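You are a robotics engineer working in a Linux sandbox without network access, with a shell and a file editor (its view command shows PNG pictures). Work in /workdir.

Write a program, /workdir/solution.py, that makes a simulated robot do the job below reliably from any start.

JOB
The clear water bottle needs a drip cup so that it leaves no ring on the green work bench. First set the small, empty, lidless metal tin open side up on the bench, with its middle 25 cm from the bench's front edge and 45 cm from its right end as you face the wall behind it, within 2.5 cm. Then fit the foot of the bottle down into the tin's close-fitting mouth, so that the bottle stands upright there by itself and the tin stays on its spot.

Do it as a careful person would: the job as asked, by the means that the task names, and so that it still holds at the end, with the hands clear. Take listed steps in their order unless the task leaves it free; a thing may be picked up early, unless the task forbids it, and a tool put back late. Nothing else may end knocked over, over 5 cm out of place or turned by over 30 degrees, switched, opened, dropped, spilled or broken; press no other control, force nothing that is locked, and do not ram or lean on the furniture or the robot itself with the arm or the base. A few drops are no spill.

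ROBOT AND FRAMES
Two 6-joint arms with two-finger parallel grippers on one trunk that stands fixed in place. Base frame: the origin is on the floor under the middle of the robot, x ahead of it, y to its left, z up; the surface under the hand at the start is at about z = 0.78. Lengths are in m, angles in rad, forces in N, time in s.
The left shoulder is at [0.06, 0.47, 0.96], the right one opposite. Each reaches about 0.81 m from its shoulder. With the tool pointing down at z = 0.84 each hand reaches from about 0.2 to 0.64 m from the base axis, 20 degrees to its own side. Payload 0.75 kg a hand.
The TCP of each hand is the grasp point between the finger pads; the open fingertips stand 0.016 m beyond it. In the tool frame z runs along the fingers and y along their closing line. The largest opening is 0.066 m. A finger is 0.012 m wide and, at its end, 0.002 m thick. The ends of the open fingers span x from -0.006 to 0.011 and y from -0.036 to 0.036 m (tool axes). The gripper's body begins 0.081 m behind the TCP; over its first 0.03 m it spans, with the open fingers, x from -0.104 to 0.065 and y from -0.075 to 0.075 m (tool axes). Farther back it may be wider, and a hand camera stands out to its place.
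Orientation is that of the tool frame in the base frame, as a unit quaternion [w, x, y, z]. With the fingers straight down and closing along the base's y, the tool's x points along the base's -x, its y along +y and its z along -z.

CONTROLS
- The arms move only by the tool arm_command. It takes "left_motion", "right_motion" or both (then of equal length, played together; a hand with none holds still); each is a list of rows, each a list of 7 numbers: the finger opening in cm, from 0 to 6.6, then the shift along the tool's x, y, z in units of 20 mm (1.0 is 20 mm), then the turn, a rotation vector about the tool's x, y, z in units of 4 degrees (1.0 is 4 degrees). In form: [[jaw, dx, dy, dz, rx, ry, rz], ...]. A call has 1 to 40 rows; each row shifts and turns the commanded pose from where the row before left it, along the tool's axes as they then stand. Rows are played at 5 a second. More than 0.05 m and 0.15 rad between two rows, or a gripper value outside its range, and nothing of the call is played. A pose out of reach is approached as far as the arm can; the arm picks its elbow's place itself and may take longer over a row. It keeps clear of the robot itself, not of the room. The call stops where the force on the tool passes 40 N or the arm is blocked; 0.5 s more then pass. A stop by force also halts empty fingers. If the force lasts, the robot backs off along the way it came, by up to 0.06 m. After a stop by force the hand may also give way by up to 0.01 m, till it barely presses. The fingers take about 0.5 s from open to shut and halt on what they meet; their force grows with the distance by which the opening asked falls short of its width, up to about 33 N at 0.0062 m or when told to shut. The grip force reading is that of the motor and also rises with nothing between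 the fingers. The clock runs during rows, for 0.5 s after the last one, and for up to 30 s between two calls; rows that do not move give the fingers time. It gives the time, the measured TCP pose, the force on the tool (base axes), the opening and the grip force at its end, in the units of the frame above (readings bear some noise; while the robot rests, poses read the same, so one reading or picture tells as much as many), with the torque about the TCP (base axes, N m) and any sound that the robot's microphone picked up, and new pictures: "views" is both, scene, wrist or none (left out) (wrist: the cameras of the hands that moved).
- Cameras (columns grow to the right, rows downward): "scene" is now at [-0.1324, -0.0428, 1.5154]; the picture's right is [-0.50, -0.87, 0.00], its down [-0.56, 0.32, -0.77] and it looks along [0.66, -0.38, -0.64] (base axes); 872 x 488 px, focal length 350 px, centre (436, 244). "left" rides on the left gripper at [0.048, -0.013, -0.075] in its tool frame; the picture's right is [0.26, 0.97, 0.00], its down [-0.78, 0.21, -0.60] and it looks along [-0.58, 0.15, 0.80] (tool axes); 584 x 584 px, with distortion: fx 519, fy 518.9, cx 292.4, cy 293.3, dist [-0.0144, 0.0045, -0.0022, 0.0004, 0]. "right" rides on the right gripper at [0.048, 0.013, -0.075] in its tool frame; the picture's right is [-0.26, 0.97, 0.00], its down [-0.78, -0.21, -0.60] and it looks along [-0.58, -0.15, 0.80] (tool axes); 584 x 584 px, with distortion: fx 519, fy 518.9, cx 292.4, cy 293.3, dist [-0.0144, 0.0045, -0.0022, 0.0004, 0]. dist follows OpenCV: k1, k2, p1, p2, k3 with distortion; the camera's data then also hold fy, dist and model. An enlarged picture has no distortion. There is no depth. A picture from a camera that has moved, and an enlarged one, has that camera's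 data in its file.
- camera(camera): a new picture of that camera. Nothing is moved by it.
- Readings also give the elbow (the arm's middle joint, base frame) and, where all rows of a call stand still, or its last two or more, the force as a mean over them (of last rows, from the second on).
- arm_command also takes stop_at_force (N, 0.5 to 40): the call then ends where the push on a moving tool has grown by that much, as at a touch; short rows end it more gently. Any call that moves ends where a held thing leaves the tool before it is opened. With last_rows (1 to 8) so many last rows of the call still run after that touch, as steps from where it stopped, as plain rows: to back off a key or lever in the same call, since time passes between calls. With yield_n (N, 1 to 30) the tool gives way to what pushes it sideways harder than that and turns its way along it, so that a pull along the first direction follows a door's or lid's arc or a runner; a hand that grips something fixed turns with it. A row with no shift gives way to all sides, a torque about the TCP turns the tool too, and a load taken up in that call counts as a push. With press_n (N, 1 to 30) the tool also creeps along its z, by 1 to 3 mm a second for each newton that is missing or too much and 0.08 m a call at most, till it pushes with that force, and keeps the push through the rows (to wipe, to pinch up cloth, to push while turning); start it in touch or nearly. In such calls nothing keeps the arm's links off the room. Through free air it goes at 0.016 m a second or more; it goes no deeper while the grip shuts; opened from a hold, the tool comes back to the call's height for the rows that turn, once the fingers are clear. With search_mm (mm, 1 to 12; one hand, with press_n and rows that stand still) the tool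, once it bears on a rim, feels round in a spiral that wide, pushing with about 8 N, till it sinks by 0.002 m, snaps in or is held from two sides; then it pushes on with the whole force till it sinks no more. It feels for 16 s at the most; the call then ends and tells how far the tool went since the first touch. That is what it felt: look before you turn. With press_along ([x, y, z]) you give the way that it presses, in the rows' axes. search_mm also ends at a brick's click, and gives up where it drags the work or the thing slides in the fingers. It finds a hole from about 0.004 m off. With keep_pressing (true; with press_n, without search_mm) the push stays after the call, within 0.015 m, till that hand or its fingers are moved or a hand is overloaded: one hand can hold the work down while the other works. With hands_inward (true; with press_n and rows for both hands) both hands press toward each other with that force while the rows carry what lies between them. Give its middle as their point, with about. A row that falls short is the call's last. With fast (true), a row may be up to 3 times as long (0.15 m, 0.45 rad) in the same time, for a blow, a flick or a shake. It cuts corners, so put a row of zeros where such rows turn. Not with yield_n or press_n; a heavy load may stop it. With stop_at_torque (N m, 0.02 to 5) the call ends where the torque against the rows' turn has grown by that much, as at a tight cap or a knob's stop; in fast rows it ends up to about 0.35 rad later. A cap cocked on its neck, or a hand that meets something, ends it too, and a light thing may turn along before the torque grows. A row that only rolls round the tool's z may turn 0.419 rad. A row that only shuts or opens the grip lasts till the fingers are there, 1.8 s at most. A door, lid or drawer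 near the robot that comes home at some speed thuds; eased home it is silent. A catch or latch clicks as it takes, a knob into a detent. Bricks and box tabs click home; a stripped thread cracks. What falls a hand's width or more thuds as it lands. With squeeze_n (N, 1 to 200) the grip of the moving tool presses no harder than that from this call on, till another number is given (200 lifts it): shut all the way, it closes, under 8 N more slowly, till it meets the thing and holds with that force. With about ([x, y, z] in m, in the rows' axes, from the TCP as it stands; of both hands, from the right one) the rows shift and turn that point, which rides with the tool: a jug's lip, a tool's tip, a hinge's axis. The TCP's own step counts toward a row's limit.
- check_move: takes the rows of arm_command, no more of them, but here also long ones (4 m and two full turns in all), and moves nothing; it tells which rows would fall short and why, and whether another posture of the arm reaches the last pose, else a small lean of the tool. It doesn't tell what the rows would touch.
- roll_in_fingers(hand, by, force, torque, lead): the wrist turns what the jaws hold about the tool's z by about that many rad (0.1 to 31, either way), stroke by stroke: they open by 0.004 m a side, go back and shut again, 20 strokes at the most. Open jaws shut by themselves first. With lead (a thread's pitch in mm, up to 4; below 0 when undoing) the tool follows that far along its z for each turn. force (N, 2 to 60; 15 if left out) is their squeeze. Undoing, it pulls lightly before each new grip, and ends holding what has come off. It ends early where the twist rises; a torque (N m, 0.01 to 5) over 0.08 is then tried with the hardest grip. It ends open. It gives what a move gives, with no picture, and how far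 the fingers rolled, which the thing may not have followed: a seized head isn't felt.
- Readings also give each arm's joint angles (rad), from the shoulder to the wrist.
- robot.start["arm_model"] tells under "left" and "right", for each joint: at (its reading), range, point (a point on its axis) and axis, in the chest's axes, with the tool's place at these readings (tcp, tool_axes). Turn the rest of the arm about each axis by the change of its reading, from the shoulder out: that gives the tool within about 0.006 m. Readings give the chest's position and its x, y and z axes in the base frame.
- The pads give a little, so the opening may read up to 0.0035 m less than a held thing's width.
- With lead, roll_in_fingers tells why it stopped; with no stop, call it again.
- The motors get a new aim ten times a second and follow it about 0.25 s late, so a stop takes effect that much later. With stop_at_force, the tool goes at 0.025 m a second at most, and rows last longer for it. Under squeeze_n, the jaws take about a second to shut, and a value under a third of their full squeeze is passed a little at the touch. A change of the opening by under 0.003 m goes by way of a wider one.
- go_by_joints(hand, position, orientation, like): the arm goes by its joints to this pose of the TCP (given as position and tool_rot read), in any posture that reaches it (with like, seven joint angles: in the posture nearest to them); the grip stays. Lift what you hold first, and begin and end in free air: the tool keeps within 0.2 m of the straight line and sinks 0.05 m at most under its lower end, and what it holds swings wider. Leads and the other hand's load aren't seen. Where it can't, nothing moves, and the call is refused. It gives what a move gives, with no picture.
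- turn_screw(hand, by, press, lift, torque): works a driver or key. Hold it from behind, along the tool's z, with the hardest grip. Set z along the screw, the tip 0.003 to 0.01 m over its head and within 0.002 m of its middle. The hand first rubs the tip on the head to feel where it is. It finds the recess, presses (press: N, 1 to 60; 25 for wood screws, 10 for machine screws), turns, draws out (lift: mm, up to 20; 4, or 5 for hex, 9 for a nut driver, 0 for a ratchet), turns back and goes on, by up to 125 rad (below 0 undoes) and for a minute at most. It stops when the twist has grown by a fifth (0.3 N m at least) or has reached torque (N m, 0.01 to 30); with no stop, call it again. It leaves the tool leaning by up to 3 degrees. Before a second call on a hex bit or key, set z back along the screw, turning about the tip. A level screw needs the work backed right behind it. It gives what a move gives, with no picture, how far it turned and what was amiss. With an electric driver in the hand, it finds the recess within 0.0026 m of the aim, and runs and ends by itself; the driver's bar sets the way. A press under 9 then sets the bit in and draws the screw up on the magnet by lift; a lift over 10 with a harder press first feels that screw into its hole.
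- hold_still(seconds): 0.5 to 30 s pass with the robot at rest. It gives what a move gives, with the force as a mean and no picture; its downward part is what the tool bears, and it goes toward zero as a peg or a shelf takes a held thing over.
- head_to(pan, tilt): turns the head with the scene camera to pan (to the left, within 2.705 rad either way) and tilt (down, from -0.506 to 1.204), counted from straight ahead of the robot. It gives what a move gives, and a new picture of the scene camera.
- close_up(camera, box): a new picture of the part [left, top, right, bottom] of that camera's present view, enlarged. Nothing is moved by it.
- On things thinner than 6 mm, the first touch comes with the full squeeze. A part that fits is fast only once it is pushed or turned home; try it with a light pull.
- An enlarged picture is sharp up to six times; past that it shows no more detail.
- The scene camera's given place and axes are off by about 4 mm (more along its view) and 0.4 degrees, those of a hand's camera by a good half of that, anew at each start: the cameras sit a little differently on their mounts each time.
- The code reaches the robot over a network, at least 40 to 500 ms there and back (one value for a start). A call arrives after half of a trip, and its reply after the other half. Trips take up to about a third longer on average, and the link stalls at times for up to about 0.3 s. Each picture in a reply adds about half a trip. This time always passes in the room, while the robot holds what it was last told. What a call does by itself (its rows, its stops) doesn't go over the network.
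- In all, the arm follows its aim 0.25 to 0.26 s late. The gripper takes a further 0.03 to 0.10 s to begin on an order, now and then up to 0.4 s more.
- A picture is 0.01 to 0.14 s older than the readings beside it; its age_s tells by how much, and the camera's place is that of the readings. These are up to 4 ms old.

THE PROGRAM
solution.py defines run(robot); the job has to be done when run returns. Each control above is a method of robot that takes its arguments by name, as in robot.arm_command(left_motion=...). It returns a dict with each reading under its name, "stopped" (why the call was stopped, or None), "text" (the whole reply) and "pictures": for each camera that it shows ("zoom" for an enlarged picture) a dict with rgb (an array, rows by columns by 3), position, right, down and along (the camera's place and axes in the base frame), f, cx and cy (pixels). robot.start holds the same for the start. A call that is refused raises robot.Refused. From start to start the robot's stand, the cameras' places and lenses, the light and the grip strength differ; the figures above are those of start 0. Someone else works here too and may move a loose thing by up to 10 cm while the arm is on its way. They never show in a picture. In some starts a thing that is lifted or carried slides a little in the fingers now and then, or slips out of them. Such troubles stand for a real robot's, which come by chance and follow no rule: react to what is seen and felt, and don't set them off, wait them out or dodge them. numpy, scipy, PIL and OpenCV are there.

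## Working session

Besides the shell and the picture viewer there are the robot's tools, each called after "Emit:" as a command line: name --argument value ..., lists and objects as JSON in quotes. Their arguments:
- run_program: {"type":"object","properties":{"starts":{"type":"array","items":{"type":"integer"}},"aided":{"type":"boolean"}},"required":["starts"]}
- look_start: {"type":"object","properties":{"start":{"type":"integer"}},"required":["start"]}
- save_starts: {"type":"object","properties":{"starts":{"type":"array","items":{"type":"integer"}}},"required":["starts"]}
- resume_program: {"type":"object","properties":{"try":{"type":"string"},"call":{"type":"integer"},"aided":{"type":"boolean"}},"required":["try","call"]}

Start 0 reads:
time: 0.0
left_position: [0.2763, 0.0899, 1.0766]
left_tool_rot: [-0.004, 0.0, 1.0, 0.005]
left_contact_force: [-0.5, -0.5, -1.5]
left_moment: [0.05, -0.02, 0.01]
left_opening: 0.0661
left_grasp_force: 0.1
left_joint angles: [1.054, 0.291, 0.0, 1.124, 0.002, 1.738, 1.052]
left_elbow: [0.1311, 0.345, 1.2299]
right_position: [0.3658, -0.2027, 1.0112]
right_tool_rot: [-0.004, -0.001, 1.0, -0.004]
right_contact_force: [-0.4, -0.7, -0.6]
right_moment: [-0.01, -0.07, -0.01]
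right_opening: 0.0661
right_grasp_force: 0.1
right_joint angles: [0.719, 0.173, 0.0, 1.513, 0.0, 1.466, 0.716]
right_elbow: [0.143, -0.3969, 1.2452]
chest position: [-0.0, 0.0, 0.96]
chest axes: [[1.0, 0.0, 0.0], [0.0, 1.0, 0.0], [0.0, 0.0, 1.0]]
head pan, tilt: [-0.52, 0.698]
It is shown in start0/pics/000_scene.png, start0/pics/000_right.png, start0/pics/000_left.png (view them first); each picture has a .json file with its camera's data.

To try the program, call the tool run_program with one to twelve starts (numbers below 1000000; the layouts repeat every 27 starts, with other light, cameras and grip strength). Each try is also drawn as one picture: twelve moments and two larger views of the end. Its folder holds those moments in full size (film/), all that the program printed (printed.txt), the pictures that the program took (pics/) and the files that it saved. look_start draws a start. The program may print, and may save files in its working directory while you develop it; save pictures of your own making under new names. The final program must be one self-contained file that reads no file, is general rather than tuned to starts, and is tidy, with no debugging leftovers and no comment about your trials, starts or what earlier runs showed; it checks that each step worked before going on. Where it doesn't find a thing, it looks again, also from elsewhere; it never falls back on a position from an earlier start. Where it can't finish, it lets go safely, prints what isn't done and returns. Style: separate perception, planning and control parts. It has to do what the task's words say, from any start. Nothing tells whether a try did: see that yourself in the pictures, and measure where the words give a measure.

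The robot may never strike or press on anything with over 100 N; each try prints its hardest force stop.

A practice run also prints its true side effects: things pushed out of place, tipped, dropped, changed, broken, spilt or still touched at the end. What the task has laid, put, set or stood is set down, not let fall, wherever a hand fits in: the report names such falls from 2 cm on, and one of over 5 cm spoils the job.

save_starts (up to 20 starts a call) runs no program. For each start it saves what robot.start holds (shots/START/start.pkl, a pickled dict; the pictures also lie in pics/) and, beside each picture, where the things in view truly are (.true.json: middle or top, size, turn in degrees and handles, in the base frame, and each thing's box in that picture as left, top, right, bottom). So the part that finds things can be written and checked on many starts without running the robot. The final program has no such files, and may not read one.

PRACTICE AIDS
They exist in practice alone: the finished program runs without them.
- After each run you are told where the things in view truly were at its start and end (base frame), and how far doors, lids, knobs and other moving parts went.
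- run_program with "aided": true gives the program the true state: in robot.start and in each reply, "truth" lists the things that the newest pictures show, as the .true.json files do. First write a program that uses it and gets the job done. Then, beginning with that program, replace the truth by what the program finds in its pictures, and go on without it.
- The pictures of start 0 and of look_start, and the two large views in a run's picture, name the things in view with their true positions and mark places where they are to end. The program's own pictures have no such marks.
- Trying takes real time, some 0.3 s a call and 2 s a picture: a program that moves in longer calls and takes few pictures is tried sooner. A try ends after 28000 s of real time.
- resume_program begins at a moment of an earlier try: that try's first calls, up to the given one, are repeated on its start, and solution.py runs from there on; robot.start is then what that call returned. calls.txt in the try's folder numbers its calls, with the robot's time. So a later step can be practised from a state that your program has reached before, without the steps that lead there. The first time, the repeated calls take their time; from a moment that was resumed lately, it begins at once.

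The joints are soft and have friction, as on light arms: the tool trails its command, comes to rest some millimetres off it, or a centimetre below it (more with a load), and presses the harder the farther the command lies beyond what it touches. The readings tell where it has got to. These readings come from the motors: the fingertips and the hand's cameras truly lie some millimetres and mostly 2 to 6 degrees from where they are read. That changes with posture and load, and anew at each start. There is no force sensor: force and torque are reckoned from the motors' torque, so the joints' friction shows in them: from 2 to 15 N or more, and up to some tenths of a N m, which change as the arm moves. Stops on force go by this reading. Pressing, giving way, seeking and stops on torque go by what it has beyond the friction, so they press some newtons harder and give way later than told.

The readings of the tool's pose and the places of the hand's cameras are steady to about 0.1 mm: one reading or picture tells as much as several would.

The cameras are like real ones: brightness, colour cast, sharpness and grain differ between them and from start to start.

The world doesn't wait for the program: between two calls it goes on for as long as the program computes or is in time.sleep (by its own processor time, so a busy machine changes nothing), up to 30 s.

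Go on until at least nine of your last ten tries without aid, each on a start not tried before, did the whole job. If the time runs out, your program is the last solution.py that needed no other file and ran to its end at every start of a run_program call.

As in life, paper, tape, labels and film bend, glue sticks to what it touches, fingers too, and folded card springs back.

```bash
cd /workdir; ls -laR . | head -50; cat start0/pics/*.json; nproc; free -g; python3 -c "import cv2, scipy, numpy; print(cv2.__version__, scipy.__version__, numpy.__version__)"; python3 --version
```

```text
.:
total 16
drwxr-xr-x  4 agent agent 4096 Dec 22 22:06 .
drwxr-xr-x 22 root  root  4096 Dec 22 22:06 ..
drwxr-xr-x  2 agent agent 4096 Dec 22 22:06 pics
drwxr-xr-x  3 agent agent 4096 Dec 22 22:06 start0

./pics:
total 8
drwxr-xr-x 2 agent agent 4096 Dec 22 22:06 .
drwxr-xr-x 4 agent agent 4096 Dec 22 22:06 ..

./start0:
total 12
drwxr-xr-x 3 agent agent 4096 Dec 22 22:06 .
drwxr-xr-x 4 agent agent 4096 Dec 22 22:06 ..
drwxr-xr-x 2 agent agent 4096 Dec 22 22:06 pics

./start0/pics:
total 1172
drwxr-xr-x 2 agent agent   4096 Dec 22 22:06 .
drwxr-xr-x 3 agent agent   4096 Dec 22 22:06 ..
-rw-r--r-- 1 agent agent    277 Jan  1  1970 000_left.json
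-rw-r--r-- 1 agent agent 333458 Jan  1  1970 000_left.png
-rw-r--r-- 1 agent agent    280 Jan  1  1970 000_right.json
-rw-r--r-- 1 agent agent 377704 Jan  1  1970 000_right.png
-rw-r--r-- 1 agent agent    200 Jan  1  1970 000_scene.json
-rw-r--r-- 1 agent agent 459924 Jan  1  1970 000_scene.png
{"position": [0.2288, 0.0771, 1.1514], "right": [-0.2566, 0.9665, 0.0108], "down": [0.7795, 0.2003, 0.5935], "along": [0.5715, 0.1607, -0.8048], "f": 519.0, "cx": 292.4, "cy": 293.3, "fy": 518.9, "dist": [-0.0144, 0.0045, -0.0022, 0.0004, 0], "model": "radial", "age_s": 0.054}{"position": [0.3185, -0.1898, 1.0869], "right": [0.2534, 0.9674, -0.0098], "down": [0.7808, -0.1985, 0.5925], "along": [0.5712, -0.1577, -0.8055], "f": 519.0, "cx": 292.4, "cy": 293.3, "fy": 518.9, "dist": [-0.0144, 0.0045, -0.0022, 0.0004, 0], "model": "radial", "age_s": 0.042}{"position": [-0.1324, -0.0428, 1.5154], "right": [-0.4973, -0.8676, 0.0], "down": [-0.5579, 0.3197, -0.7658], "along": [0.6645, -0.3808, -0.643], "f": 349.5, "cx": 436.0, "cy": 244.0, "age_s": 0.044}2
               total        used        free      shared  buff/cache   available
Mem:               3           0           3           0           0           3
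Swap:              0           0           0
4.12.0 1.16.1 2.3.5
Python 3.13.15
```

View /workdir/start0/pics/000_scene.png

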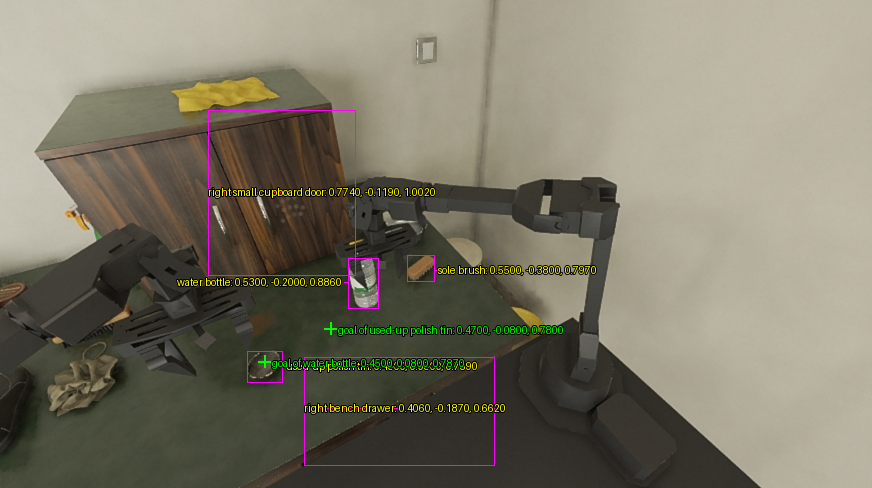

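View /workdir/start0/pics/000_right.png

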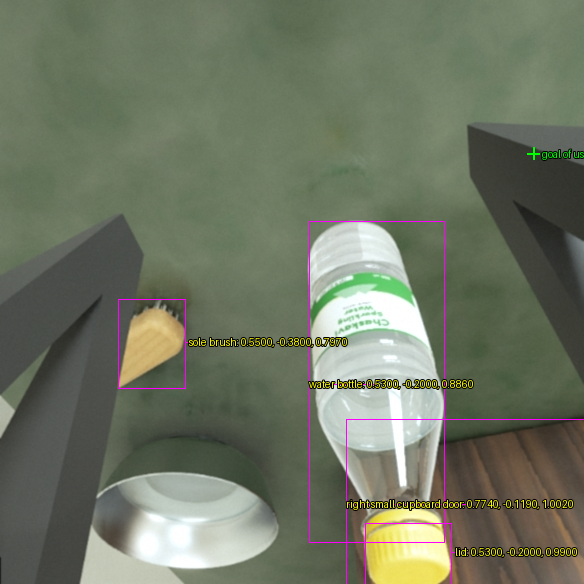

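View /workdir/start0/pics/000_left.png

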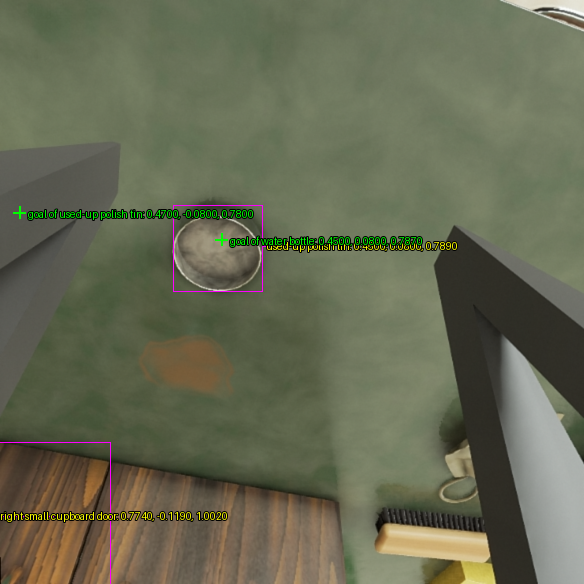

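Emit:
save_starts --starts '[0,1,2,3,4,5,6,7,8,9,10,11,12,13,14,15,16,17,18,19]'

```text
shots/0: start.pkl, pics/000_scene.true.json, pics/000_right.true.json, pics/000_left.true.json
shots/1: start.pkl, pics/000_scene.true.json, pics/000_right.true.json, pics/000_left.true.json
shots/2: start.pkl, pics/000_scene.true.json, pics/000_right.true.json, pics/000_left.true.json
shots/3: start.pkl, pics/000_scene.true.json, pics/000_right.true.json, pics/000_left.true.json
shots/4: start.pkl, pics/000_scene.true.json, pics/000_right.true.json, pics/000_left.true.json
shots/5: start.pkl, pics/000_scene.true.json, pics/000_right.true.json, pics/000_left.true.json
shots/6: start.pkl, pics/000_scene.true.json, pics/000_right.true.json, pics/000_left.true.json
shots/7: start.pkl, pics/000_scene.true.json, pics/000_right.true.json, pics/000_left.true.json
shots/8: start.pkl, pics/000_scene.true.json, pics/000_right.true.json, pics/000_left.true.json
shots/9: start.pkl, pics/000_scene.true.json, pics/000_right.true.json, pics/000_left.true.json
shots/10: start.pkl, pics/000_scene.true.json, pics/000_right.true.json, pics/000_left.true.json
shots/11: start.pkl, pics/000_scene.true.json, pics/000_right.true.json, pics/000_left.true.json
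shots/12: start.pkl, pics/000_scene.true.json, pics/000_right.true.json, pics/000_left.true.json
shots/13: start.pkl, pics/000_scene.true.json, pics/000_right.true.json, pics/000_left.true.json
shots/14: start.pkl, pics/000_scene.true.json, pics/000_right.true.json, pics/000_left.true.json
shots/15: start.pkl, pics/000_scene.true.json, pics/000_right.true.json, pics/000_left.true.json
shots/16: start.pkl, pics/000_scene.true.json, pics/000_right.true.json, pics/000_left.true.json
shots/17: start.pkl, pics/000_scene.true.json, pics/000_right.true.json, pics/000_left.true.json
shots/18: start.pkl, pics/000_scene.true.json, pics/000_right.true.json, pics/000_left.true.json
shots/19: start.pkl, pics/000_scene.true.json, pics/000_right.true.json, pics/000_left.true.json
```

Emit:
look_start --start 1

```text
time: 0.0
left_position: [0.2921, 0.2007, 1.1122]
left_tool_rot: [-0.003, 0.0, 1.0, 0.004]
left_contact_force: [1.0, 0.2, 0.4]
left_moment: [0.04, 0.05, 0.02]
left_opening: 0.066
left_grasp_force: 0.1
left_joint angles: [0.859, 0.007, 0.0, 1.388, 0.0, 1.756, 0.857]
left_elbow: [0.1, 0.423, 1.2598]
right_position: [0.2765, -0.0871, 1.0565]
right_tool_rot: [-0.002, 0.0, 1.0, -0.004]
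right_contact_force: [0.8, -0.4, -0.3]
right_moment: [0.0, 0.03, 0.02]
right_opening: 0.066
right_grasp_force: 0.2
right_joint angles: [1.056, 0.291, 0.0, 1.194, 0.0, 1.669, 1.056]
right_elbow: [0.1301, -0.3449, 1.23]
chest position: [0.0001, 0.0001, 0.96]
chest axes: [[1.0, 0.0, 0.0], [0.0, 1.0, 0.0], [0.0, 0.0, 1.0]]
head pan, tilt: [0.161, 0.955]
pictures: runs/002_start1/pics/000_scene.png, runs/002_start1/pics/000_right.png, runs/002_start1/pics/000_left.png
```

Emit:
save_starts --starts '[20,21,22,23,24,25,26,27,28,29,30,31,32,33,34,35,36,37,38,39]'

```text
shots/20: start.pkl, pics/000_scene.true.json, pics/000_right.true.json, pics/000_left.true.json
shots/21: start.pkl, pics/000_scene.true.json, pics/000_right.true.json, pics/000_left.true.json
shots/22: start.pkl, pics/000_scene.true.json, pics/000_right.true.json, pics/000_left.true.json
shots/23: start.pkl, pics/000_scene.true.json, pics/000_right.true.json, pics/000_left.true.json
shots/24: start.pkl, pics/000_scene.true.json, pics/000_right.true.json, pics/000_left.true.json
shots/25: start.pkl, pics/000_scene.true.json, pics/000_right.true.json, pics/000_left.true.json
shots/26: start.pkl, pics/000_scene.true.json, pics/000_right.true.json, pics/000_left.true.json
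shots/27: start.pkl, pics/000_scene.true.json, pics/000_right.true.json, pics/000_left.true.json
shots/28: start.pkl, pics/000_scene.true.json, pics/000_right.true.json, pics/000_left.true.json
shots/29: start.pkl, pics/000_scene.true.json, pics/000_right.true.json, pics/000_left.true.json
shots/30: start.pkl, pics/000_scene.true.json, pics/000_right.true.json, pics/000_left.true.json
shots/31: start.pkl, pics/000_scene.true.json, pics/000_right.true.json, pics/000_left.true.json
shots/32: start.pkl, pics/000_scene.true.json, pics/000_right.true.json, pics/000_left.true.json
shots/33: start.pkl, pics/000_scene.true.json, pics/000_right.true.json, pics/000_left.true.json
shots/34: start.pkl, pics/000_scene.true.json, pics/000_right.true.json, pics/000_left.true.json
shots/35: start.pkl, pics/000_scene.true.json, pics/000_right.true.json, pics/000_left.true.json
shots/36: start.pkl, pics/000_scene.true.json, pics/000_right.true.json, pics/000_left.true.json
shots/37: start.pkl, pics/000_scene.true.json, pics/000_right.true.json, pics/000_left.true.json
shots/38: start.pkl, pics/000_scene.true.json, pics/000_right.true.json, pics/000_left.true.json
shots/39: start.pkl, pics/000_scene.true.json, pics/000_right.true.json, pics/000_left.true.json
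```

```bash
cd /workdir; cat shots/0/pics/*.true.json; echo; python3 -c "
import pickle
d=pickle.load(open('shots/0/start.pkl','rb'))
for k,v in d.items():
    if k!='pictures': print(k,repr(v))
for k,v in d['pictures'].items(): print(k,{a:(b if a!='rgb' else b.shape) for a,b in v.items()})
"; ls shots/0/pics
```

```text
{"time_s": 0.0, "things": [{"name": "used-up polish tin", "centre": [0.45, 0.08, 0.789], "size": [0.071, 0.071, 0.018], "yaw": -90.0, "tilt": 0, "foot_top_z": [0.78, 0.798], "box": [173, 205, 262, 291]}, {"name": "green work bench", "top": [0.49, 0.32, 0.78], "size": [1.66, 0.51], "yaw": -90.0}, {"name": "water bottle", "centre": [0.53, -0.2, 0.886], "size": [0.064, 0.064, 0.213], "yaw": -90.0, "tilt": 0, "foot_top_z": [0.78, 0.993]}, {"name": "lid", "centre": [0.53, -0.2, 0.99], "size": [0.032, 0.032, 0.013], "yaw": -90.0, "tilt": 0, "foot_top_z": [0.983, 0.996]}, {"name": "sole brush", "centre": [0.55, -0.38, 0.797], "size": [0.095, 0.036, 0.034], "yaw": -70.0, "tilt": 0, "foot_top_z": [0.78, 0.814]}, {"name": "right bench drawer", "centre": [0.406, -0.187, 0.662], "handles": [[0.219, -0.187, 0.677]], "moves": "slides", "axis": [-1.0, 0.0, 0.0], "now": 0.0, "shut_open": [0.0, 0.33]}, {"name": "right small cupboard door", "centre": [0.774, -0.119, 1.002], "handles": [[0.734, -0.03, 0.98]], "moves": "turns", "axis": [0.0, 0.0, 1.0], "pivot": [0.774, -0.25, 0.0], "now": 0.0, "shut_open": [0.0, 112.0], "box": [-1, 442, 110, 586]}]}{"time_s": 0.0, "things": [{"name": "used-up polish tin", "centre": [0.45, 0.08, 0.789], "size": [0.071, 0.071, 0.018], "yaw": -90.0, "tilt": 0, "foot_top_z": [0.78, 0.798]}, {"name": "green work bench", "top": [0.49, 0.32, 0.78], "size": [1.66, 0.51], "yaw": -90.0}, {"name": "water bottle", "centre": [0.53, -0.2, 0.886], "size":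 [0.064, 0.064, 0.213], "yaw": -90.0, "tilt": 0, "foot_top_z": [0.78, 0.993], "box": [309, 221, 444, 542]}, {"name": "lid", "centre": [0.53, -0.2, 0.99], "size": [0.032, 0.032, 0.013], "yaw": -90.0, "tilt": 0, "foot_top_z": [0.983, 0.996], "box": [365, 523, 451, 586]}, {"name": "sole brush", "centre": [0.55, -0.38, 0.797], "size": [0.095, 0.036, 0.034], "yaw": -70.0, "tilt": 0, "foot_top_z": [0.78, 0.814], "box": [118, 299, 185, 388]}, {"name": "right bench drawer", "centre": [0.406, -0.187, 0.662], "handles": [[0.219, -0.187, 0.677]], "moves": "slides", "axis": [-1.0, 0.0, 0.0], "now": 0.0, "shut_open": [0.0, 0.33]}, {"name": "right small cupboard door", "centre": [0.774, -0.119, 1.002], "handles": [[0.734, -0.03, 0.98]], "moves": "turns", "axis": [0.0, 0.0, 1.0], "pivot": [0.774, -0.25, 0.0], "now": 0.0, "shut_open": [0.0, 112.0], "box": [346, 419, 586, 586]}]}{"time_s": 0.0, "things": [{"name": "used-up polish tin", "centre": [0.45, 0.08, 0.789], "size": [0.071, 0.071, 0.018], "yaw": -90.0, "tilt": 0, "foot_top_z": [0.78, 0.798], "box": [247, 351, 282, 382]}, {"name": "green work bench", "top": [0.49, 0.32, 0.78], "size": [1.66, 0.51], "yaw": -90.0}, {"name": "water bottle", "centre": [0.53, -0.2, 0.886], "size": [0.064, 0.064, 0.213], "yaw": -90.0, "tilt": 0, "foot_top_z": [0.78, 0.993], "box": [348, 258, 378, 308]}, {"name": "lid", "centre": [0.53, -0.2, 0.99], "size": [0.032, 0.032, 0.013], "yaw": -90.0, "tilt": 0, "foot_top_z": [0.983, 0.996]}, {"name": "sole brush", "centre": [0.55, -0.38, 0.797], "size": [0.095, 0.036, 0.034], "yaw": -70.0, "tilt": 0, "foot_top_z": [0.78, 0.814], "box": [407, 255, 434, 281]}, {"name": "right bench drawer", "centre": [0.406, -0.187, 0.662], "handles": [[0.219, -0.187, 0.677]], "moves": "slides", "axis": [-1.0, 0.0, 0.0], "now": 0.0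, "shut_open": [0.0, 0.33], "box": [304, 357, 494, 465]}, {"name": "right small cupboard door", "centre": [0.774, -0.119, 1.002], "handles": [[0.734, -0.03, 0.98]], "moves": "turns", "axis": [0.0, 0.0, 1.0], "pivot": [0.774, -0.25, 0.0], "now": 0.0, "shut_open": [0.0, 112.0], "box": [208, 110, 355, 275]}]}
stopped None
text 'time: 0.0\nleft_position: [0.2763, 0.0899, 1.0766]\nleft_tool_rot: [-0.004, 0.0, 1.0, 0.005]\nleft_contact_force: [-0.5, -0.5, -1.5]\nleft_moment: [0.05, -0.02, 0.01]\nleft_opening: 0.0661\nleft_grasp_force: 0.1\nleft_joint angles: [1.054, 0.291, 0.0, 1.124, 0.002, 1.738, 1.052]\nleft_elbow: [0.1311, 0.345, 1.2299]\nright_position: [0.3658, -0.2027, 1.0112]\nright_tool_rot: [-0.004, -0.001, 1.0, -0.004]\nright_contact_force: [-0.4, -0.7, -0.6]\nright_moment: [-0.01, -0.07, -0.01]\nright_opening: 0.0661\nright_grasp_force: 0.1\nright_joint angles: [0.719, 0.173, 0.0, 1.513, 0.0, 1.466, 0.716]\nright_elbow: [0.143, -0.3969, 1.2452]\nchest position: [-0.0, 0.0, 0.96]\nchest axes: [[1.0, 0.0, 0.0], [0.0, 1.0, 0.0], [0.0, 0.0, 1.0]]\nhead pan, tilt: [-0.52, 0.698]'
time 0.0
left_position [0.2763, 0.0899, 1.0766]
left_tool_rot [-0.004, 0.0, 1.0, 0.005]
left_contact_force [-0.5, -0.5, -1.5]
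left_moment [0.05, -0.02, 0.01]
left_opening 0.0661
left_grasp_force 0.1
left_joint angles [1.054, 0.291, 0.0, 1.124, 0.002, 1.738, 1.052]
left_elbow [0.1311, 0.345, 1.2299]
right_position [0.3658, -0.2027, 1.0112]
right_tool_rot [-0.004, -0.001, 1.0, -0.004]
right_contact_force [-0.4, -0.7, -0.6]
right_moment [-0.01, -0.07, -0.01]
right_opening 0.0661
right_grasp_force 0.1
right_joint angles [0.719, 0.173, 0.0, 1.513, 0.0, 1.466, 0.716]
right_elbow [0.143, -0.3969, 1.2452]
chest position [-0.0, 0.0, 0.96]
chest axes [[1.0, 0.0, 0.0], [0.0, 1.0, 0.0], [0.0, 0.0, 1.0]]
head pan, tilt [-0.52, 0.698]
arm_model {'left': {'at': [1.05366, 0.29217, 0.0, 1.12382, 0.00122, 1.73852, 1.05278], 'range': [[-3.05433, 3.05433], [-1.81514, 1.22173], [0.0, 0.0], [0.03491, 3.10669], [-3.05433, 3.05433], [-1.8326, 2.19911], [-3.05433, 3.05433]], 'point': [[0.06, 0.47, -0.0481], [0.06, 0.47, 0.0], [0.06, 0.47, 0.0], [0.1309, 0.3453, 0.2701], [0.2286, 0.1736, 0.301], [0.2775, 0.0877, 0.3164], [0.2767, 0.0888, 0.2117]], 'axis': [[0.0, 0.0, -1.0], [0.8692, 0.4945, 0.0], [0.0, 0.0, 0.0], [0.8692, 0.4945, 0.0], [-0.4885, 0.8588, -0.1543], [0.8693, 0.4943, -0.0012], [0.0074, -0.0106, 0.9999]], 'slides': [False, False, False, False, False, False, False], 'tcp': [0.2761, 0.0898, 0.1167], 'tool_axes': [[-1.0, 0.0002, 0.0066], [0.0003, 0.9999, 0.0106], [-0.0066, 0.0106, -0.9999]]}, 'right': {'at': [0.71855, 0.17279, 0.0, 1.51303, 0.00017, 1.46695, 0.71576], 'range': [[-3.05433, 3.05433], [-1.81514, 1.22173], [0.0, 0.0], [0.03491, 3.10669], [-3.05433, 3.05433], [-1.8326, 2.19911], [-3.05433, 3.05433]], 'point': [[0.06, -0.47, -0.048], [0.06, -0.47, 0.0], [0.06, -0.47, 0.0], [0.143, -0.3974, 0.2853], [0.2925, -0.2666, 0.2624], [0.3673, -0.2012, 0.2509], [0.3664, -0.202, 0.1462]], 'axis': [[0.0, 0.0, 1.0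], [-0.6583, 0.7527, 0.0], [0.0, 0.0, 0.0], [-0.6583, 0.7527, 0.0], [0.7478, 0.654, -0.1146], [-0.6583, 0.7528, 0.0002], [-0.0084, -0.0071, -0.9999]], 'slides': [False, False, False, False, False, False, False], 'tcp': [0.3657, -0.2027, 0.0512], 'tool_axes': [[-1.0, -0.0021, 0.0076], [-0.0021, 1.0, -0.0071], [-0.0076, -0.0071, -0.9999]]}}
scene {'position': array([-0.1324, -0.0428,  1.5154]), 'right': array([-0.4973, -0.8676,  0.    ]), 'down': array([-0.5579,  0.3197, -0.7658]), 'along': array([ 0.6645, -0.3808, -0.643 ]), 'f': 349.5, 'cx': 436.0, 'cy': 244.0, 'age_s': 0.044, 'rgb': (488, 872, 3)}
right {'position': array([ 0.3185, -0.1898,  1.0869]), 'right': array([ 0.2534,  0.9674, -0.0098]), 'down': array([ 0.7808, -0.1985,  0.5925]), 'along': array([ 0.5712, -0.1577, -0.8055]), 'f': 519.0, 'cx': 292.4, 'cy': 293.3, 'fy': 518.9, 'dist': array([-0.0144,  0.0045, -0.0022,  0.0004,  0.    ]), 'model': 'radial', 'age_s': 0.042, 'rgb': (584, 584, 3)}
left {'position': array([0.2288, 0.0771, 1.1514]), 'right': array([-0.2566,  0.9665,  0.0108]), 'down': array([0.7795, 0.2003, 0.5935]), 'along': array([ 0.5715,  0.1607, -0.8048]), 'f': 519.0, 'cx': 292.4, 'cy': 293.3, 'fy': 518.9, 'dist': array([-0.0144,  0.0045, -0.0022,  0.0004,  0.    ]), 'model': 'radial', 'age_s': 0.054, 'rgb': (584, 584, 3)}
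000_left.json
000_left.png
000_left.true.json
000_right.json
000_right.png
000_right.true.json
000_scene.json
000_scene.png
000_scene.true.json
```

```bash
cd /workdir; cat > /tmp/s.py <<'E'
import pickle,json,numpy as np
for s in range(40):
    d=pickle.load(open(f'shots/{s}/start.pkl','rb'))
    T={}
    for c in ['scene','left','right']:
        for t in json.load(open(f'shots/{s}/pics/000_{c}.true.json'))['things']: T[t['name']]=t
    b=T['green work bench']
    print(s,'head',d['head pan, tilt'],'f',d['pictures']['scene']['f'],d['pictures']['left']['f'],'bench',b['top'],b['size'],b['yaw'], 'L',d['left_position'],'R',d['right_position'])
    for n,t in T.items():
        if n!='green work bench' and 'size' in t: print('     ',n,t['centre'],t['size'],t['yaw'],t['tilt'],t['foot_top_z'])
E
python3 /tmp/s.py
```

```text
0 head [-0.52, 0.698] f 349.5 519.0 bench [0.49, 0.32, 0.78] [1.66, 0.51] -90.0 L [0.2763, 0.0899, 1.0766] R [0.3658, -0.2027, 1.0112]
      used-up polish tin [0.45, 0.08, 0.789] [0.071, 0.071, 0.018] -90.0 0 [0.78, 0.798]
      water bottle [0.53, -0.2, 0.886] [0.064, 0.064, 0.213] -90.0 0 [0.78, 0.993]
      lid [0.53, -0.2, 0.99] [0.032, 0.032, 0.013] -90.0 0 [0.983, 0.996]
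      sole brush [0.55, -0.38, 0.797] [0.095, 0.036, 0.034] -70.0 0 [0.78, 0.814]
1 head [0.161, 0.955] f 320.1 519.0 bench [0.49, 0.42, 0.78] [1.66, 0.51] -90.0 L [0.2921, 0.2007, 1.1122] R [0.2765, -0.0871, 1.0565]
      used-up polish tin [0.45, 0.18, 0.789] [0.071, 0.071, 0.018] -90.0 0 [0.78, 0.798]
      water bottle [0.53, -0.1, 0.886] [0.064, 0.064, 0.213] -90.0 0 [0.78, 0.993]
      lid [0.53, -0.1, 0.99] [0.032, 0.032, 0.013] -90.0 0 [0.983, 0.996]
      sole brush [0.55, -0.28, 0.797] [0.095, 0.036, 0.034] -70.0 0 [0.78, 0.814]
2 head [-0.532, 0.705] f 298.3 519.0 bench [0.49, 0.37, 0.78] [1.66, 0.51] -90.0 L [0.3094, 0.1735, 1.0804] R [0.3256, -0.1389, 1.0517]
      used-up polish tin [0.45, 0.13, 0.789] [0.071, 0.071, 0.018] -90.0 0 [0.78, 0.798]
      water bottle [0.53, -0.15, 0.886] [0.064, 0.064, 0.213] -90.0 0 [0.78, 0.993]
      lid [0.53, -0.15, 0.99] [0.032, 0.032, 0.013] -90.0 0 [0.983, 0.996]
      sole brush [0.55, -0.33, 0.797] [0.095, 0.036, 0.034] -70.0 0 [0.78, 0.814]
3 head [-0.325, 0.714] f 371.2 519.0 bench [0.49, 0.32, 0.78] [1.66, 0.51] -90.0 L [0.3353, 0.1118, 1.0107] R [0.4024, -0.2411, 1.0318]
      used-up polish tin [0.45, 0.08, 0.789] [0.071, 0.071, 0.018] -90.0 0 [0.78, 0.798]
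      water bottle [0.53, -0.2, 0.886] [0.064, 0.064, 0.213] -90.0 0 [0.78, 0.993]
      lid [0.53, -0.2, 0.99] [0.032, 0.032, 0.013] -90.0 0 [0.983, 0.996]
      sole brush [0.55, -0.38, 0.797] [0.095, 0.036, 0.034] -70.0 0 [0.78, 0.814]
      steel water bowl [0.73, -0.405, 0.813] [0.17, 0.166, 0.066] -90.0 0 [0.78, 0.846]
4 head [-0.023, 0.962] f 296.3 519.0 bench [0.49, 0.42, 0.78] [1.66, 0.51] -90.0 L [0.312, 0.1683, 1.0714] R [0.3355, -0.1123, 1.0471]
      used-up polish tin [0.45, 0.18, 0.789] [0.071, 0.071, 0.018] -90.0 0 [0.78, 0.798]
      water bottle [0.53, -0.1, 0.886] [0.064, 0.064, 0.213] -90.0 0 [0.78, 0.993]
      lid [0.53, -0.1, 0.99] [0.032, 0.032, 0.013] -90.0 0 [0.983, 0.996]
      sole brush [0.55, -0.28, 0.797] [0.095, 0.036, 0.034] -70.0 0 [0.78, 0.814]
5 head [-0.194, 0.92] f 357.0 519.0 bench [0.49, 0.37, 0.78] [1.66, 0.51] -90.0 L [0.3118, 0.1674, 1.0737] R [0.2667, -0.1135, 1.065]
      used-up polish tin [0.45, 0.13, 0.789] [0.071, 0.071, 0.018] -90.0 0 [0.78, 0.798]
      water bottle [0.53, -0.15, 0.886] [0.064, 0.064, 0.213] -90.0 0 [0.78, 0.993]
      lid [0.53, -0.15, 0.99] [0.032, 0.032, 0.013] -90.0 0 [0.983, 0.996]
      sole brush [0.55, -0.33, 0.797] [0.095, 0.036, 0.034] -70.0 0 [0.78, 0.814]
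6 head [-0.394, 0.792] f 327.6 519.0 bench [0.49, 0.32, 0.78] [1.66, 0.51] -90.0 L [0.3354, 0.1136, 1.0107] R [0.3747, -0.185, 1.0111]
      used-up polish tin [0.45, 0.08, 0.789] [0.071, 0.071, 0.018] -90.0 0 [0.78, 0.798]
      water bottle [0.53, -0.2, 0.886] [0.064, 0.064, 0.213] -90.0 0 [0.78, 0.993]
      lid [0.53, -0.2, 0.99] [0.032, 0.032, 0.013] -90.0 0 [0.983, 0.996]
      sole brush [0.55, -0.38, 0.797] [0.095, 0.036, 0.034] -70.0 0 [0.78, 0.814]
7 head [-0.23, 0.934] f 296.7 519.0 bench [0.49, 0.42, 0.78] [1.66, 0.51] -90.0 L [0.2873, 0.2083, 1.126] R [0.2821, -0.069, 1.0561]
      used-up polish tin [0.45, 0.18, 0.789] [0.071, 0.071, 0.018] -90.0 0 [0.78, 0.798]
      water bottle [0.53, -0.1, 0.886] [0.064, 0.064, 0.213] -90.0 0 [0.78, 0.993]
      lid [0.53, -0.1, 0.99] [0.032, 0.032, 0.013] -90.0 0 [0.983, 0.996]
      sole brush [0.55, -0.28, 0.797] [0.095, 0.036, 0.034] -70.0 0 [0.78, 0.814]
8 head [-0.286, 0.979] f 295.4 519.0 bench [0.49, 0.37, 0.78] [1.66, 0.51] -90.0 L [0.359, 0.2149, 1.0318] R [0.3213, -0.1494, 1.0654]
      used-up polish tin [0.45, 0.13, 0.789] [0.071, 0.071, 0.018] -90.0 0 [0.78, 0.798]
      water bottle [0.53, -0.15, 0.886] [0.064, 0.064, 0.213] -90.0 0 [0.78, 0.993]
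      lid [0.53, -0.15, 0.99] [0.032, 0.032, 0.013] -90.0 0 [0.983, 0.996]
      sole brush [0.55, -0.33, 0.797] [0.095, 0.036, 0.034] -70.0 0 [0.78, 0.814]
9 head [-0.4, 0.944] f 371.3 519.0 bench [0.49, 0.32, 0.78] [1.66, 0.51] -90.0 L [0.3433, 0.0881, 1.0099] R [0.3094, -0.1715, 1.0717]
      used-up polish tin [0.45, 0.08, 0.789] [0.071, 0.071, 0.018] -90.0 0 [0.78, 0.798]
      water bottle [0.53, -0.2, 0.886] [0.064, 0.064, 0.213] -90.0 0 [0.78, 0.993]
      lid [0.53, -0.2, 0.99] [0.032, 0.032, 0.013] -90.0 0 [0.983, 0.996]
      sole brush [0.55, -0.38, 0.797] [0.095, 0.036, 0.034] -70.0 0 [0.78, 0.814]
10 head [-0.117, 0.761] f 375.8 519.0 bench [0.49, 0.42, 0.78] [1.66, 0.51] -90.0 L [0.3061, 0.1788, 1.0894] R [0.2768, -0.087, 1.089]
      used-up polish tin [0.45, 0.18, 0.789] [0.071, 0.071, 0.018] -90.0 0 [0.78, 0.798]
      water bottle [0.53, -0.1, 0.886] [0.064, 0.064, 0.213] -90.0 0 [0.78, 0.993]
      lid [0.53, -0.1, 0.99] [0.032, 0.032, 0.013] -90.0 0 [0.983, 0.996]
      sole brush [0.55, -0.28, 0.797] [0.095, 0.036, 0.034] -70.0 0 [0.78, 0.814]
11 head [-0.01, 0.897] f 389.8 519.0 bench [0.49, 0.37, 0.78] [1.66, 0.51] -90.0 L [0.405, 0.2352, 1.0115] R [0.2764, -0.0874, 1.0657]
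      used-up polish tin [0.45, 0.13, 0.789] [0.071, 0.071, 0.018] -90.0 0 [0.78, 0.798]
      water bottle [0.53, -0.15, 0.886] [0.064, 0.064, 0.213] -90.0 0 [0.78, 0.993]
      lid [0.53, -0.15, 0.99] [0.032, 0.032, 0.013] -90.0 0 [0.983, 0.996]
      sole brush [0.55, -0.33, 0.797] [0.095, 0.036, 0.034] -70.0 0 [0.78, 0.814]
12 head [-0.33, 0.785] f 360.1 519.0 bench [0.49, 0.32, 0.78] [1.66, 0.51] -90.0 L [0.3322, 0.1225, 1.0107] R [0.3205, -0.151, 1.0343]
      used-up polish tin [0.45, 0.08, 0.789] [0.071, 0.071, 0.018] -90.0 0 [0.78, 0.798]
      water bottle [0.53, -0.2, 0.886] [0.064, 0.064, 0.213] -90.0 0 [0.78, 0.993]
      lid [0.53, -0.2, 0.99] [0.032, 0.032, 0.013] -90.0 0 [0.983, 0.996]
      sole brush [0.55, -0.38, 0.797] [0.095, 0.036, 0.034] -70.0 0 [0.78, 0.814]
13 head [-0.36, 0.955] f 340.5 519.0 bench [0.49, 0.42, 0.78] [1.66, 0.51] -90.0 L [0.3375, 0.2476, 1.1047] R [0.284, -0.0574, 1.0556]
      used-up polish tin [0.45, 0.18, 0.789] [0.071, 0.071, 0.018] -90.0 0 [0.78, 0.798]
      water bottle [0.53, -0.1, 0.886] [0.064, 0.064, 0.213] -90.0 0 [0.78, 0.993]
      lid [0.53, -0.1, 0.99] [0.032, 0.032, 0.013] -90.0 0 [0.983, 0.996]
      sole brush [0.55, -0.28, 0.797] [0.095, 0.036, 0.034] -70.0 0 [0.78, 0.814]
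14 head [-0.368, 0.702] f 399.2 519.0 bench [0.49, 0.37, 0.78] [1.66, 0.51] -90.0 L [0.3137, 0.1655, 1.0975] R [0.2788, -0.0795, 1.088]
      used-up polish tin [0.45, 0.13, 0.789] [0.071, 0.071, 0.018] -90.0 0 [0.78, 0.798]
      water bottle [0.53, -0.15, 0.886] [0.064, 0.064, 0.213] -90.0 0 [0.78, 0.993]
      lid [0.53, -0.15, 0.99] [0.032, 0.032, 0.013] -90.0 0 [0.983, 0.996]
15 head [-0.344, 0.916] f 403.5 519.0 bench [0.49, 0.32, 0.78] [1.66, 0.51] -90.0 L [0.3407, 0.096, 1.0096] R [0.3669, -0.2004, 1.0448]
      used-up polish tin [0.45, 0.08, 0.789] [0.071, 0.071, 0.018] -90.0 0 [0.78, 0.798]
      water bottle [0.53, -0.2, 0.886] [0.064, 0.064, 0.213] -90.0 0 [0.78, 0.993]
      lid [0.53, -0.2, 0.99] [0.032, 0.032, 0.013] -90.0 0 [0.983, 0.996]
      sole brush [0.55, -0.38, 0.797] [0.095, 0.036, 0.034] -70.0 0 [0.78, 0.814]
16 head [0.087, 0.885] f 301.0 519.0 bench [0.49, 0.42, 0.78] [1.66, 0.51] -90.0 L [0.4216, 0.2853, 1.0338] R [0.3315, -0.1247, 1.0099]
      used-up polish tin [0.45, 0.18, 0.789] [0.071, 0.071, 0.018] -90.0 0 [0.78, 0.798]
      water bottle [0.53, -0.1, 0.886] [0.064, 0.064, 0.213] -90.0 0 [0.78, 0.993]
      lid [0.53, -0.1, 0.99] [0.032, 0.032, 0.013] -90.0 0 [0.983, 0.996]
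      sole brush [0.55, -0.28, 0.797] [0.095, 0.036, 0.034] -70.0 0 [0.78, 0.814]
17 head [-0.401, 0.639] f 291.8 519.0 bench [0.49, 0.37, 0.78] [1.66, 0.51] -90.0 L [0.3745, 0.1858, 1.0106] R [0.3285, -0.1321, 1.0106]
      used-up polish tin [0.45, 0.13, 0.789] [0.071, 0.071, 0.018] -90.0 0 [0.78, 0.798]
      water bottle [0.53, -0.15, 0.886] [0.064, 0.064, 0.213] -90.0 0 [0.78, 0.993]
      lid [0.53, -0.15, 0.99] [0.032, 0.032, 0.013] -90.0 0 [0.983, 0.996]
      sole brush [0.55, -0.33, 0.797] [0.095, 0.036, 0.034] -70.0 0 [0.78, 0.814]
18 head [-0.599, 0.974] f 353.4 519.0 bench [0.49, 0.32, 0.78] [1.66, 0.51] -90.0 L [0.3412, 0.0952, 1.0099] R [0.3071, -0.1763, 1.0822]
      used-up polish tin [0.45, 0.08, 0.789] [0.071, 0.071, 0.018] -90.0 0 [0.78, 0.798]
      water bottle [0.53, -0.2, 0.886] [0.064, 0.064, 0.213] -90.0 0 [0.78, 0.993]
      lid [0.53, -0.2, 0.99] [0.032, 0.032, 0.013] -90.0 0 [0.983, 0.996]
      sole brush [0.55, -0.38, 0.797] [0.095, 0.036, 0.034] -70.0 0 [0.78, 0.814]
19 head [0.019, 0.763] f 341.3 519.0 bench [0.49, 0.42, 0.78] [1.66, 0.51] -90.0 L [0.3057, 0.1802, 1.1199] R [0.2722, -0.1007, 1.0742]
      used-up polish tin [0.45, 0.18, 0.789] [0.071, 0.071, 0.018] -90.0 0 [0.78, 0.798]
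      water bottle [0.53, -0.1, 0.886] [0.064, 0.064, 0.213] -90.0 0 [0.78, 0.993]
      lid [0.53, -0.1, 0.99] [0.032, 0.032, 0.013] -90.0 0 [0.983, 0.996]
      sole brush [0.55, -0.28, 0.797] [0.095, 0.036, 0.034] -70.0 0 [0.78, 0.814]
20 head [-0.218, 0.766] f 307.8 519.0 bench [0.49, 0.37, 0.78] [1.66, 0.51] -90.0 L [0.312, 0.1673, 1.0448] R [0.3349, -0.1141, 1.0107]
      used-up polish tin [0.45, 0.13, 0.789] [0.071, 0.071, 0.018] -90.0 0 [0.78, 0.798]
      water bottle [0.53, -0.15, 0.886] [0.064, 0.064, 0.213] -90.0 0 [0.78, 0.993]
      sole brush [0.55, -0.33, 0.797] [0.095, 0.036, 0.034] -70.0 0 [0.78, 0.814]
21 head [-0.26, 0.867] f 354.0 519.0 bench [0.49, 0.42, 0.78] [1.66, 0.51] -90.0 L [0.3517, 0.2269, 1.0375] R [0.3356, -0.1122, 1.0462]
      used-up polish tin [0.45, 0.18, 0.789] [0.071, 0.071, 0.018] -90.0 0 [0.78, 0.798]
      water bottle [0.53, -0.1, 0.886] [0.064, 0.064, 0.213] -90.0 0 [0.78, 0.993]
      lid [0.53, -0.1, 0.99] [0.032, 0.032, 0.013] -90.0 0 [0.983, 0.996]
      sole brush [0.55, -0.28, 0.797] [0.095, 0.036, 0.034] -70.0 0 [0.78, 0.814]
22 head [-0.134, 0.908] f 329.3 519.0 bench [0.49, 0.37, 0.78] [1.66, 0.51] -90.0 L [0.3655, 0.2039, 1.0113] R [0.3337, -0.1193, 1.0523]
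      used-up polish tin [0.45, 0.13, 0.789] [0.071, 0.071, 0.018] -90.0 0 [0.78, 0.798]
      water bottle [0.53, -0.15, 0.886] [0.064, 0.064, 0.213] -90.0 0 [0.78, 0.993]
      lid [0.53, -0.15, 0.99] [0.032, 0.032, 0.013] -90.0 0 [0.983, 0.996]
      sole brush [0.55, -0.33, 0.797] [0.095, 0.036, 0.034] -70.0 0 [0.78, 0.814]
23 head [-0.307, 0.871] f 320.3 519.0 bench [0.49, 0.42, 0.78] [1.66, 0.51] -90.0 L [0.376, 0.1833, 1.0112] R [0.2826, -0.0648, 1.0699]
      used-up polish tin [0.45, 0.18, 0.789] [0.071, 0.071, 0.018] -90.0 0 [0.78, 0.798]
      water bottle [0.53, -0.1, 0.886] [0.064, 0.064, 0.213] -90.0 0 [0.78, 0.993]
      lid [0.53, -0.1, 0.99] [0.032, 0.032, 0.013] -90.0 0 [0.983, 0.996]
      sole brush [0.55, -0.28, 0.797] [0.095, 0.036, 0.034] -70.0 0 [0.78, 0.814]
24 head [-0.328, 0.855] f 291.1 519.0 bench [0.49, 0.37, 0.78] [1.66, 0.51] -90.0 L [0.2616, 0.1249, 1.0723] R [0.3408, -0.0968, 1.0384]
      used-up polish tin [0.45, 0.13, 0.789] [0.071, 0.071, 0.018] -90.0 0 [0.78, 0.798]
      water bottle [0.53, -0.15, 0.886] [0.064, 0.064, 0.213] -90.0 0 [0.78, 0.993]
      lid [0.53, -0.15, 0.99] [0.032, 0.032, 0.013] -90.0 0 [0.983, 0.996]
      sole brush [0.55, -0.33, 0.797] [0.095, 0.036, 0.034] -70.0 0 [0.78, 0.814]
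25 head [-0.531, 0.815] f 345.2 519.0 bench [0.49, 0.37, 0.78] [1.66, 0.51] -90.0 L [0.2722, 0.1005, 1.0654] R [0.3241, -0.1428, 1.0114]
      used-up polish tin [0.45, 0.13, 0.789] [0.071, 0.071, 0.018] -90.0 0 [0.78, 0.798]
      water bottle [0.53, -0.15, 0.886] [0.064, 0.064, 0.213] -90.0 0 [0.78, 0.993]
      lid [0.53, -0.15, 0.99] [0.032, 0.032, 0.013] -90.0 0 [0.983, 0.996]
      sole brush [0.55, -0.33, 0.797] [0.095, 0.036, 0.034] -70.0 0 [0.78, 0.814]
26 head [-0.602, 0.953] f 302.0 519.0 bench [0.49, 0.37, 0.78] [1.66, 0.51] -90.0 L [0.2716, 0.1018, 1.0715] R [0.3406, -0.0959, 1.0456]
      used-up polish tin [0.45, 0.13, 0.789] [0.071, 0.071, 0.018] -90.0 0 [0.78, 0.798]
      water bottle [0.53, -0.15, 0.886] [0.064, 0.064, 0.213] -90.0 0 [0.78, 0.993]
      lid [0.53, -0.15, 0.99] [0.032, 0.032, 0.013] -90.0 0 [0.983, 0.996]
      sole brush [0.55, -0.33, 0.797] [0.095, 0.036, 0.034] -70.0 0 [0.78, 0.814]
27 head [-0.101, 0.843] f 312.1 519.0 bench [0.49, 0.32, 0.78] [1.66, 0.51] -90.0 L [0.3252, 0.14, 1.0107] R [0.3143, -0.1637, 1.0853]
      used-up polish tin [0.45, 0.08, 0.789] [0.071, 0.071, 0.018] -90.0 0 [0.78, 0.798]
      water bottle [0.53, -0.2, 0.886] [0.064, 0.064, 0.213] -90.0 0 [0.78, 0.993]
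      lid [0.53, -0.2, 0.99] [0.032, 0.032, 0.013] -90.0 0 [0.983, 0.996]
      sole brush [0.55, -0.38, 0.797] [0.095, 0.036, 0.034] -70.0 0 [0.78, 0.814]
28 head [-0.436, 0.738] f 301.2 519.0 bench [0.49, 0.42, 0.78] [1.66, 0.51] -90.0 L [0.3377, 0.2476, 1.0842] R [0.3401, -0.0966, 1.0101]
      used-up polish tin [0.45, 0.18, 0.789] [0.071, 0.071, 0.018] -90.0 0 [0.78, 0.798]
      water bottle [0.53, -0.1, 0.886] [0.064, 0.064, 0.213] -90.0 0 [0.78, 0.993]
      lid [0.53, -0.1, 0.99] [0.032, 0.032, 0.013] -90.0 0 [0.983, 0.996]
      sole brush [0.55, -0.28, 0.797] [0.095, 0.036, 0.034] -70.0 0 [0.78, 0.814]
29 head [-0.084, 0.902] f 317.4 519.0 bench [0.49, 0.37, 0.78] [1.66, 0.51] -90.0 L [0.3589, 0.2158, 1.0595] R [0.3324, -0.1212, 1.0107]
      used-up polish tin [0.45, 0.13, 0.789] [0.071, 0.071, 0.018] -90.0 0 [0.78, 0.798]
      water bottle [0.53, -0.15, 0.886] [0.064, 0.064, 0.213] -90.0 0 [0.78, 0.993]
      sole brush [0.55, -0.33, 0.797] [0.095, 0.036, 0.034] -70.0 0 [0.78, 0.814]
30 head [-0.494, 0.819] f 363.0 519.0 bench [0.49, 0.32, 0.78] [1.66, 0.51] -90.0 L [0.3385, 0.1022, 1.011] R [0.2694, -0.1073, 1.076]
      used-up polish tin [0.45, 0.08, 0.789] [0.071, 0.071, 0.018] -90.0 0 [0.78, 0.798]
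      water bottle [0.53, -0.2, 0.886] [0.064, 0.064, 0.213] -90.0 0 [0.78, 0.993]
      lid [0.53, -0.2, 0.99] [0.032, 0.032, 0.013] -90.0 0 [0.983, 0.996]
31 head [-0.192, 0.686] f 297.7 519.0 bench [0.49, 0.42, 0.78] [1.66, 0.51] -90.0 L [0.3402, 0.2436, 1.1053] R [0.3352, -0.113, 1.0107]
      used-up polish tin [0.45, 0.18, 0.789] [0.071, 0.071, 0.018] -90.0 0 [0.78, 0.798]
      water bottle [0.53, -0.1, 0.886] [0.064, 0.064, 0.213] -90.0 0 [0.78, 0.993]
      lid [0.53, -0.1, 0.99] [0.032, 0.032, 0.013] -90.0 0 [0.983, 0.996]
      sole brush [0.55, -0.28, 0.797] [0.095, 0.036, 0.034] -70.0 0 [0.78, 0.814]
32 head [-0.187, 0.641] f 306.2 519.0 bench [0.49, 0.37, 0.78] [1.66, 0.51] -90.0 L [0.3307, 0.1255, 1.0507] R [0.263, -0.1219, 1.0907]
      used-up polish tin [0.45, 0.13, 0.789] [0.071, 0.071, 0.018] -90.0 0 [0.78, 0.798]
      water bottle [0.53, -0.15, 0.886] [0.064, 0.064, 0.213] -90.0 0 [0.78, 0.993]
      lid [0.53, -0.15, 0.99] [0.032, 0.032, 0.013] -90.0 0 [0.983, 0.996]
33 head [-0.007, 0.977] f 317.0 519.0 bench [0.49, 0.32, 0.78] [1.66, 0.51] -90.0 L [0.3434, 0.0862, 1.0315] R [0.3234, -0.1442, 1.0112]
      used-up polish tin [0.45, 0.08, 0.789] [0.071, 0.071, 0.018] -90.0 0 [0.78, 0.798]
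      water bottle [0.53, -0.2, 0.886] [0.064, 0.064, 0.213] -90.0 0 [0.78, 0.993]
      lid [0.53, -0.2, 0.99] [0.032, 0.032, 0.013] -90.0 0 [0.983, 0.996]
      sole brush [0.55, -0.38, 0.797] [0.095, 0.036, 0.034] -70.0 0 [0.78, 0.814]
34 head [-0.155, 0.763] f 328.7 519.0 bench [0.49, 0.42, 0.78] [1.66, 0.51] -90.0 L [0.3078, 0.1764, 1.0771] R [0.2844, -0.0585, 1.0679]
      used-up polish tin [0.45, 0.18, 0.789] [0.071, 0.071, 0.018] -90.0 0 [0.78, 0.798]
      water bottle [0.53, -0.1, 0.886] [0.064, 0.064, 0.213] -90.0 0 [0.78, 0.993]
      lid [0.53, -0.1, 0.99] [0.032, 0.032, 0.013] -90.0 0 [0.983, 0.996]
      sole brush [0.55, -0.28, 0.797] [0.095, 0.036, 0.034] -70.0 0 [0.78, 0.814]
35 head [-0.216, 0.953] f 361.3 519.0 bench [0.49, 0.37, 0.78] [1.66, 0.51] -90.0 L [0.3775, 0.1799, 1.0111] R [0.317, -0.1582, 1.0406]
      used-up polish tin [0.45, 0.13, 0.789] [0.071, 0.071, 0.018] -90.0 0 [0.78, 0.798]
      water bottle [0.53, -0.15, 0.886] [0.064, 0.064, 0.213] -90.0 0 [0.78, 0.993]
      lid [0.53, -0.15, 0.99] [0.032, 0.032, 0.013] -90.0 0 [0.983, 0.996]
      sole brush [0.55, -0.33, 0.797] [0.095, 0.036, 0.034] -70.0 0 [0.78, 0.814]
36 head [-0.115, 0.789] f 338.0 519.0 bench [0.49, 0.32, 0.78] [1.66, 0.51] -90.0 L [0.3435, 0.0856, 1.01] R [0.3271, -0.1337, 1.0113]
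      used-up polish tin [0.45, 0.08, 0.789] [0.071, 0.071, 0.018] -90.0 0 [0.78, 0.798]
      water bottle [0.53, -0.2, 0.886] [0.064, 0.064, 0.213] -90.0 0 [0.78, 0.993]
      lid [0.53, -0.2, 0.99] [0.032, 0.032, 0.013] -90.0 0 [0.983, 0.996]
      sole brush [0.55, -0.38, 0.797] [0.095, 0.036, 0.034] -70.0 0 [0.78, 0.814]
37 head [-0.108, 0.749] f 393.6 519.0 bench [0.49, 0.42, 0.78] [1.66, 0.51] -90.0 L [0.3619, 0.2101, 1.0367] R [0.2721, -0.1005, 1.0761]
      used-up polish tin [0.45, 0.18, 0.789] [0.071, 0.071, 0.018] -90.0 0 [0.78, 0.798]
      water bottle [0.53, -0.1, 0.886] [0.064, 0.064, 0.213] -90.0 0 [0.78, 0.993]
      lid [0.53, -0.1, 0.99] [0.032, 0.032, 0.013] -90.0 0 [0.983, 0.996]
      sole brush [0.55, -0.28, 0.797] [0.095, 0.036, 0.034] -70.0 0 [0.78, 0.814]
38 head [-0.024, 0.845] f 319.7 519.0 bench [0.49, 0.37, 0.78] [1.66, 0.51] -90.0 L [0.3582, 0.2161, 1.0424] R [0.3273, -0.1342, 1.0109]
      used-up polish tin [0.45, 0.13, 0.789] [0.071, 0.071, 0.018] -90.0 0 [0.78, 0.798]
      water bottle [0.53, -0.15, 0.886] [0.064, 0.064, 0.213] -90.0 0 [0.78, 0.993]
      lid [0.53, -0.15, 0.99] [0.032, 0.032, 0.013] -90.0 0 [0.983, 0.996]
      sole brush [0.55, -0.33, 0.797] [0.095, 0.036, 0.034] -70.0 0 [0.78, 0.814]
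39 head [-0.19, 0.904] f 331.6 519.0 bench [0.49, 0.32, 0.78] [1.66, 0.51] -90.0 L [0.2812, 0.0726, 1.0814] R [0.3673, -0.2003, 1.0116]
      used-up polish tin [0.45, 0.08, 0.789] [0.071, 0.071, 0.018] -90.0 0 [0.78, 0.798]
      water bottle [0.53, -0.2, 0.886] [0.064, 0.064, 0.213] -90.0 0 [0.78, 0.993]
      lid [0.53, -0.2, 0.99] [0.032, 0.032, 0.013] -90.0 0 [0.983, 0.996]
      sole brush [0.55, -0.38, 0.797] [0.095, 0.036, 0.034] -70.0 0 [0.78, 0.814]
```

```bash
cd /workdir; mkdir -p my; cat > /tmp/m.py <<'E'
import pickle,json,numpy as np,cv2
for k in range(3):
    ims=[]
    for s in range(k*9,k*9+9):
        d=pickle.load(open(f'shots/{s}/start.pkl','rb'))
        im=d['pictures']['scene']['rgb'][:,:,::-1].copy()
        cv2.putText(im,str(s),(10,30),0,1,(0,0,255),2)
        ims.append(cv2.resize(im,None,fx=.75,fy=.75,interpolation=cv2.INTER_AREA))
    cv2.imwrite(f'my/m{k}.png',np.vstack([np.hstack(ims[i:i+3]) for i in (0,3,6)]))
E
python3 /tmp/m.py
```

```text
(no output)
```

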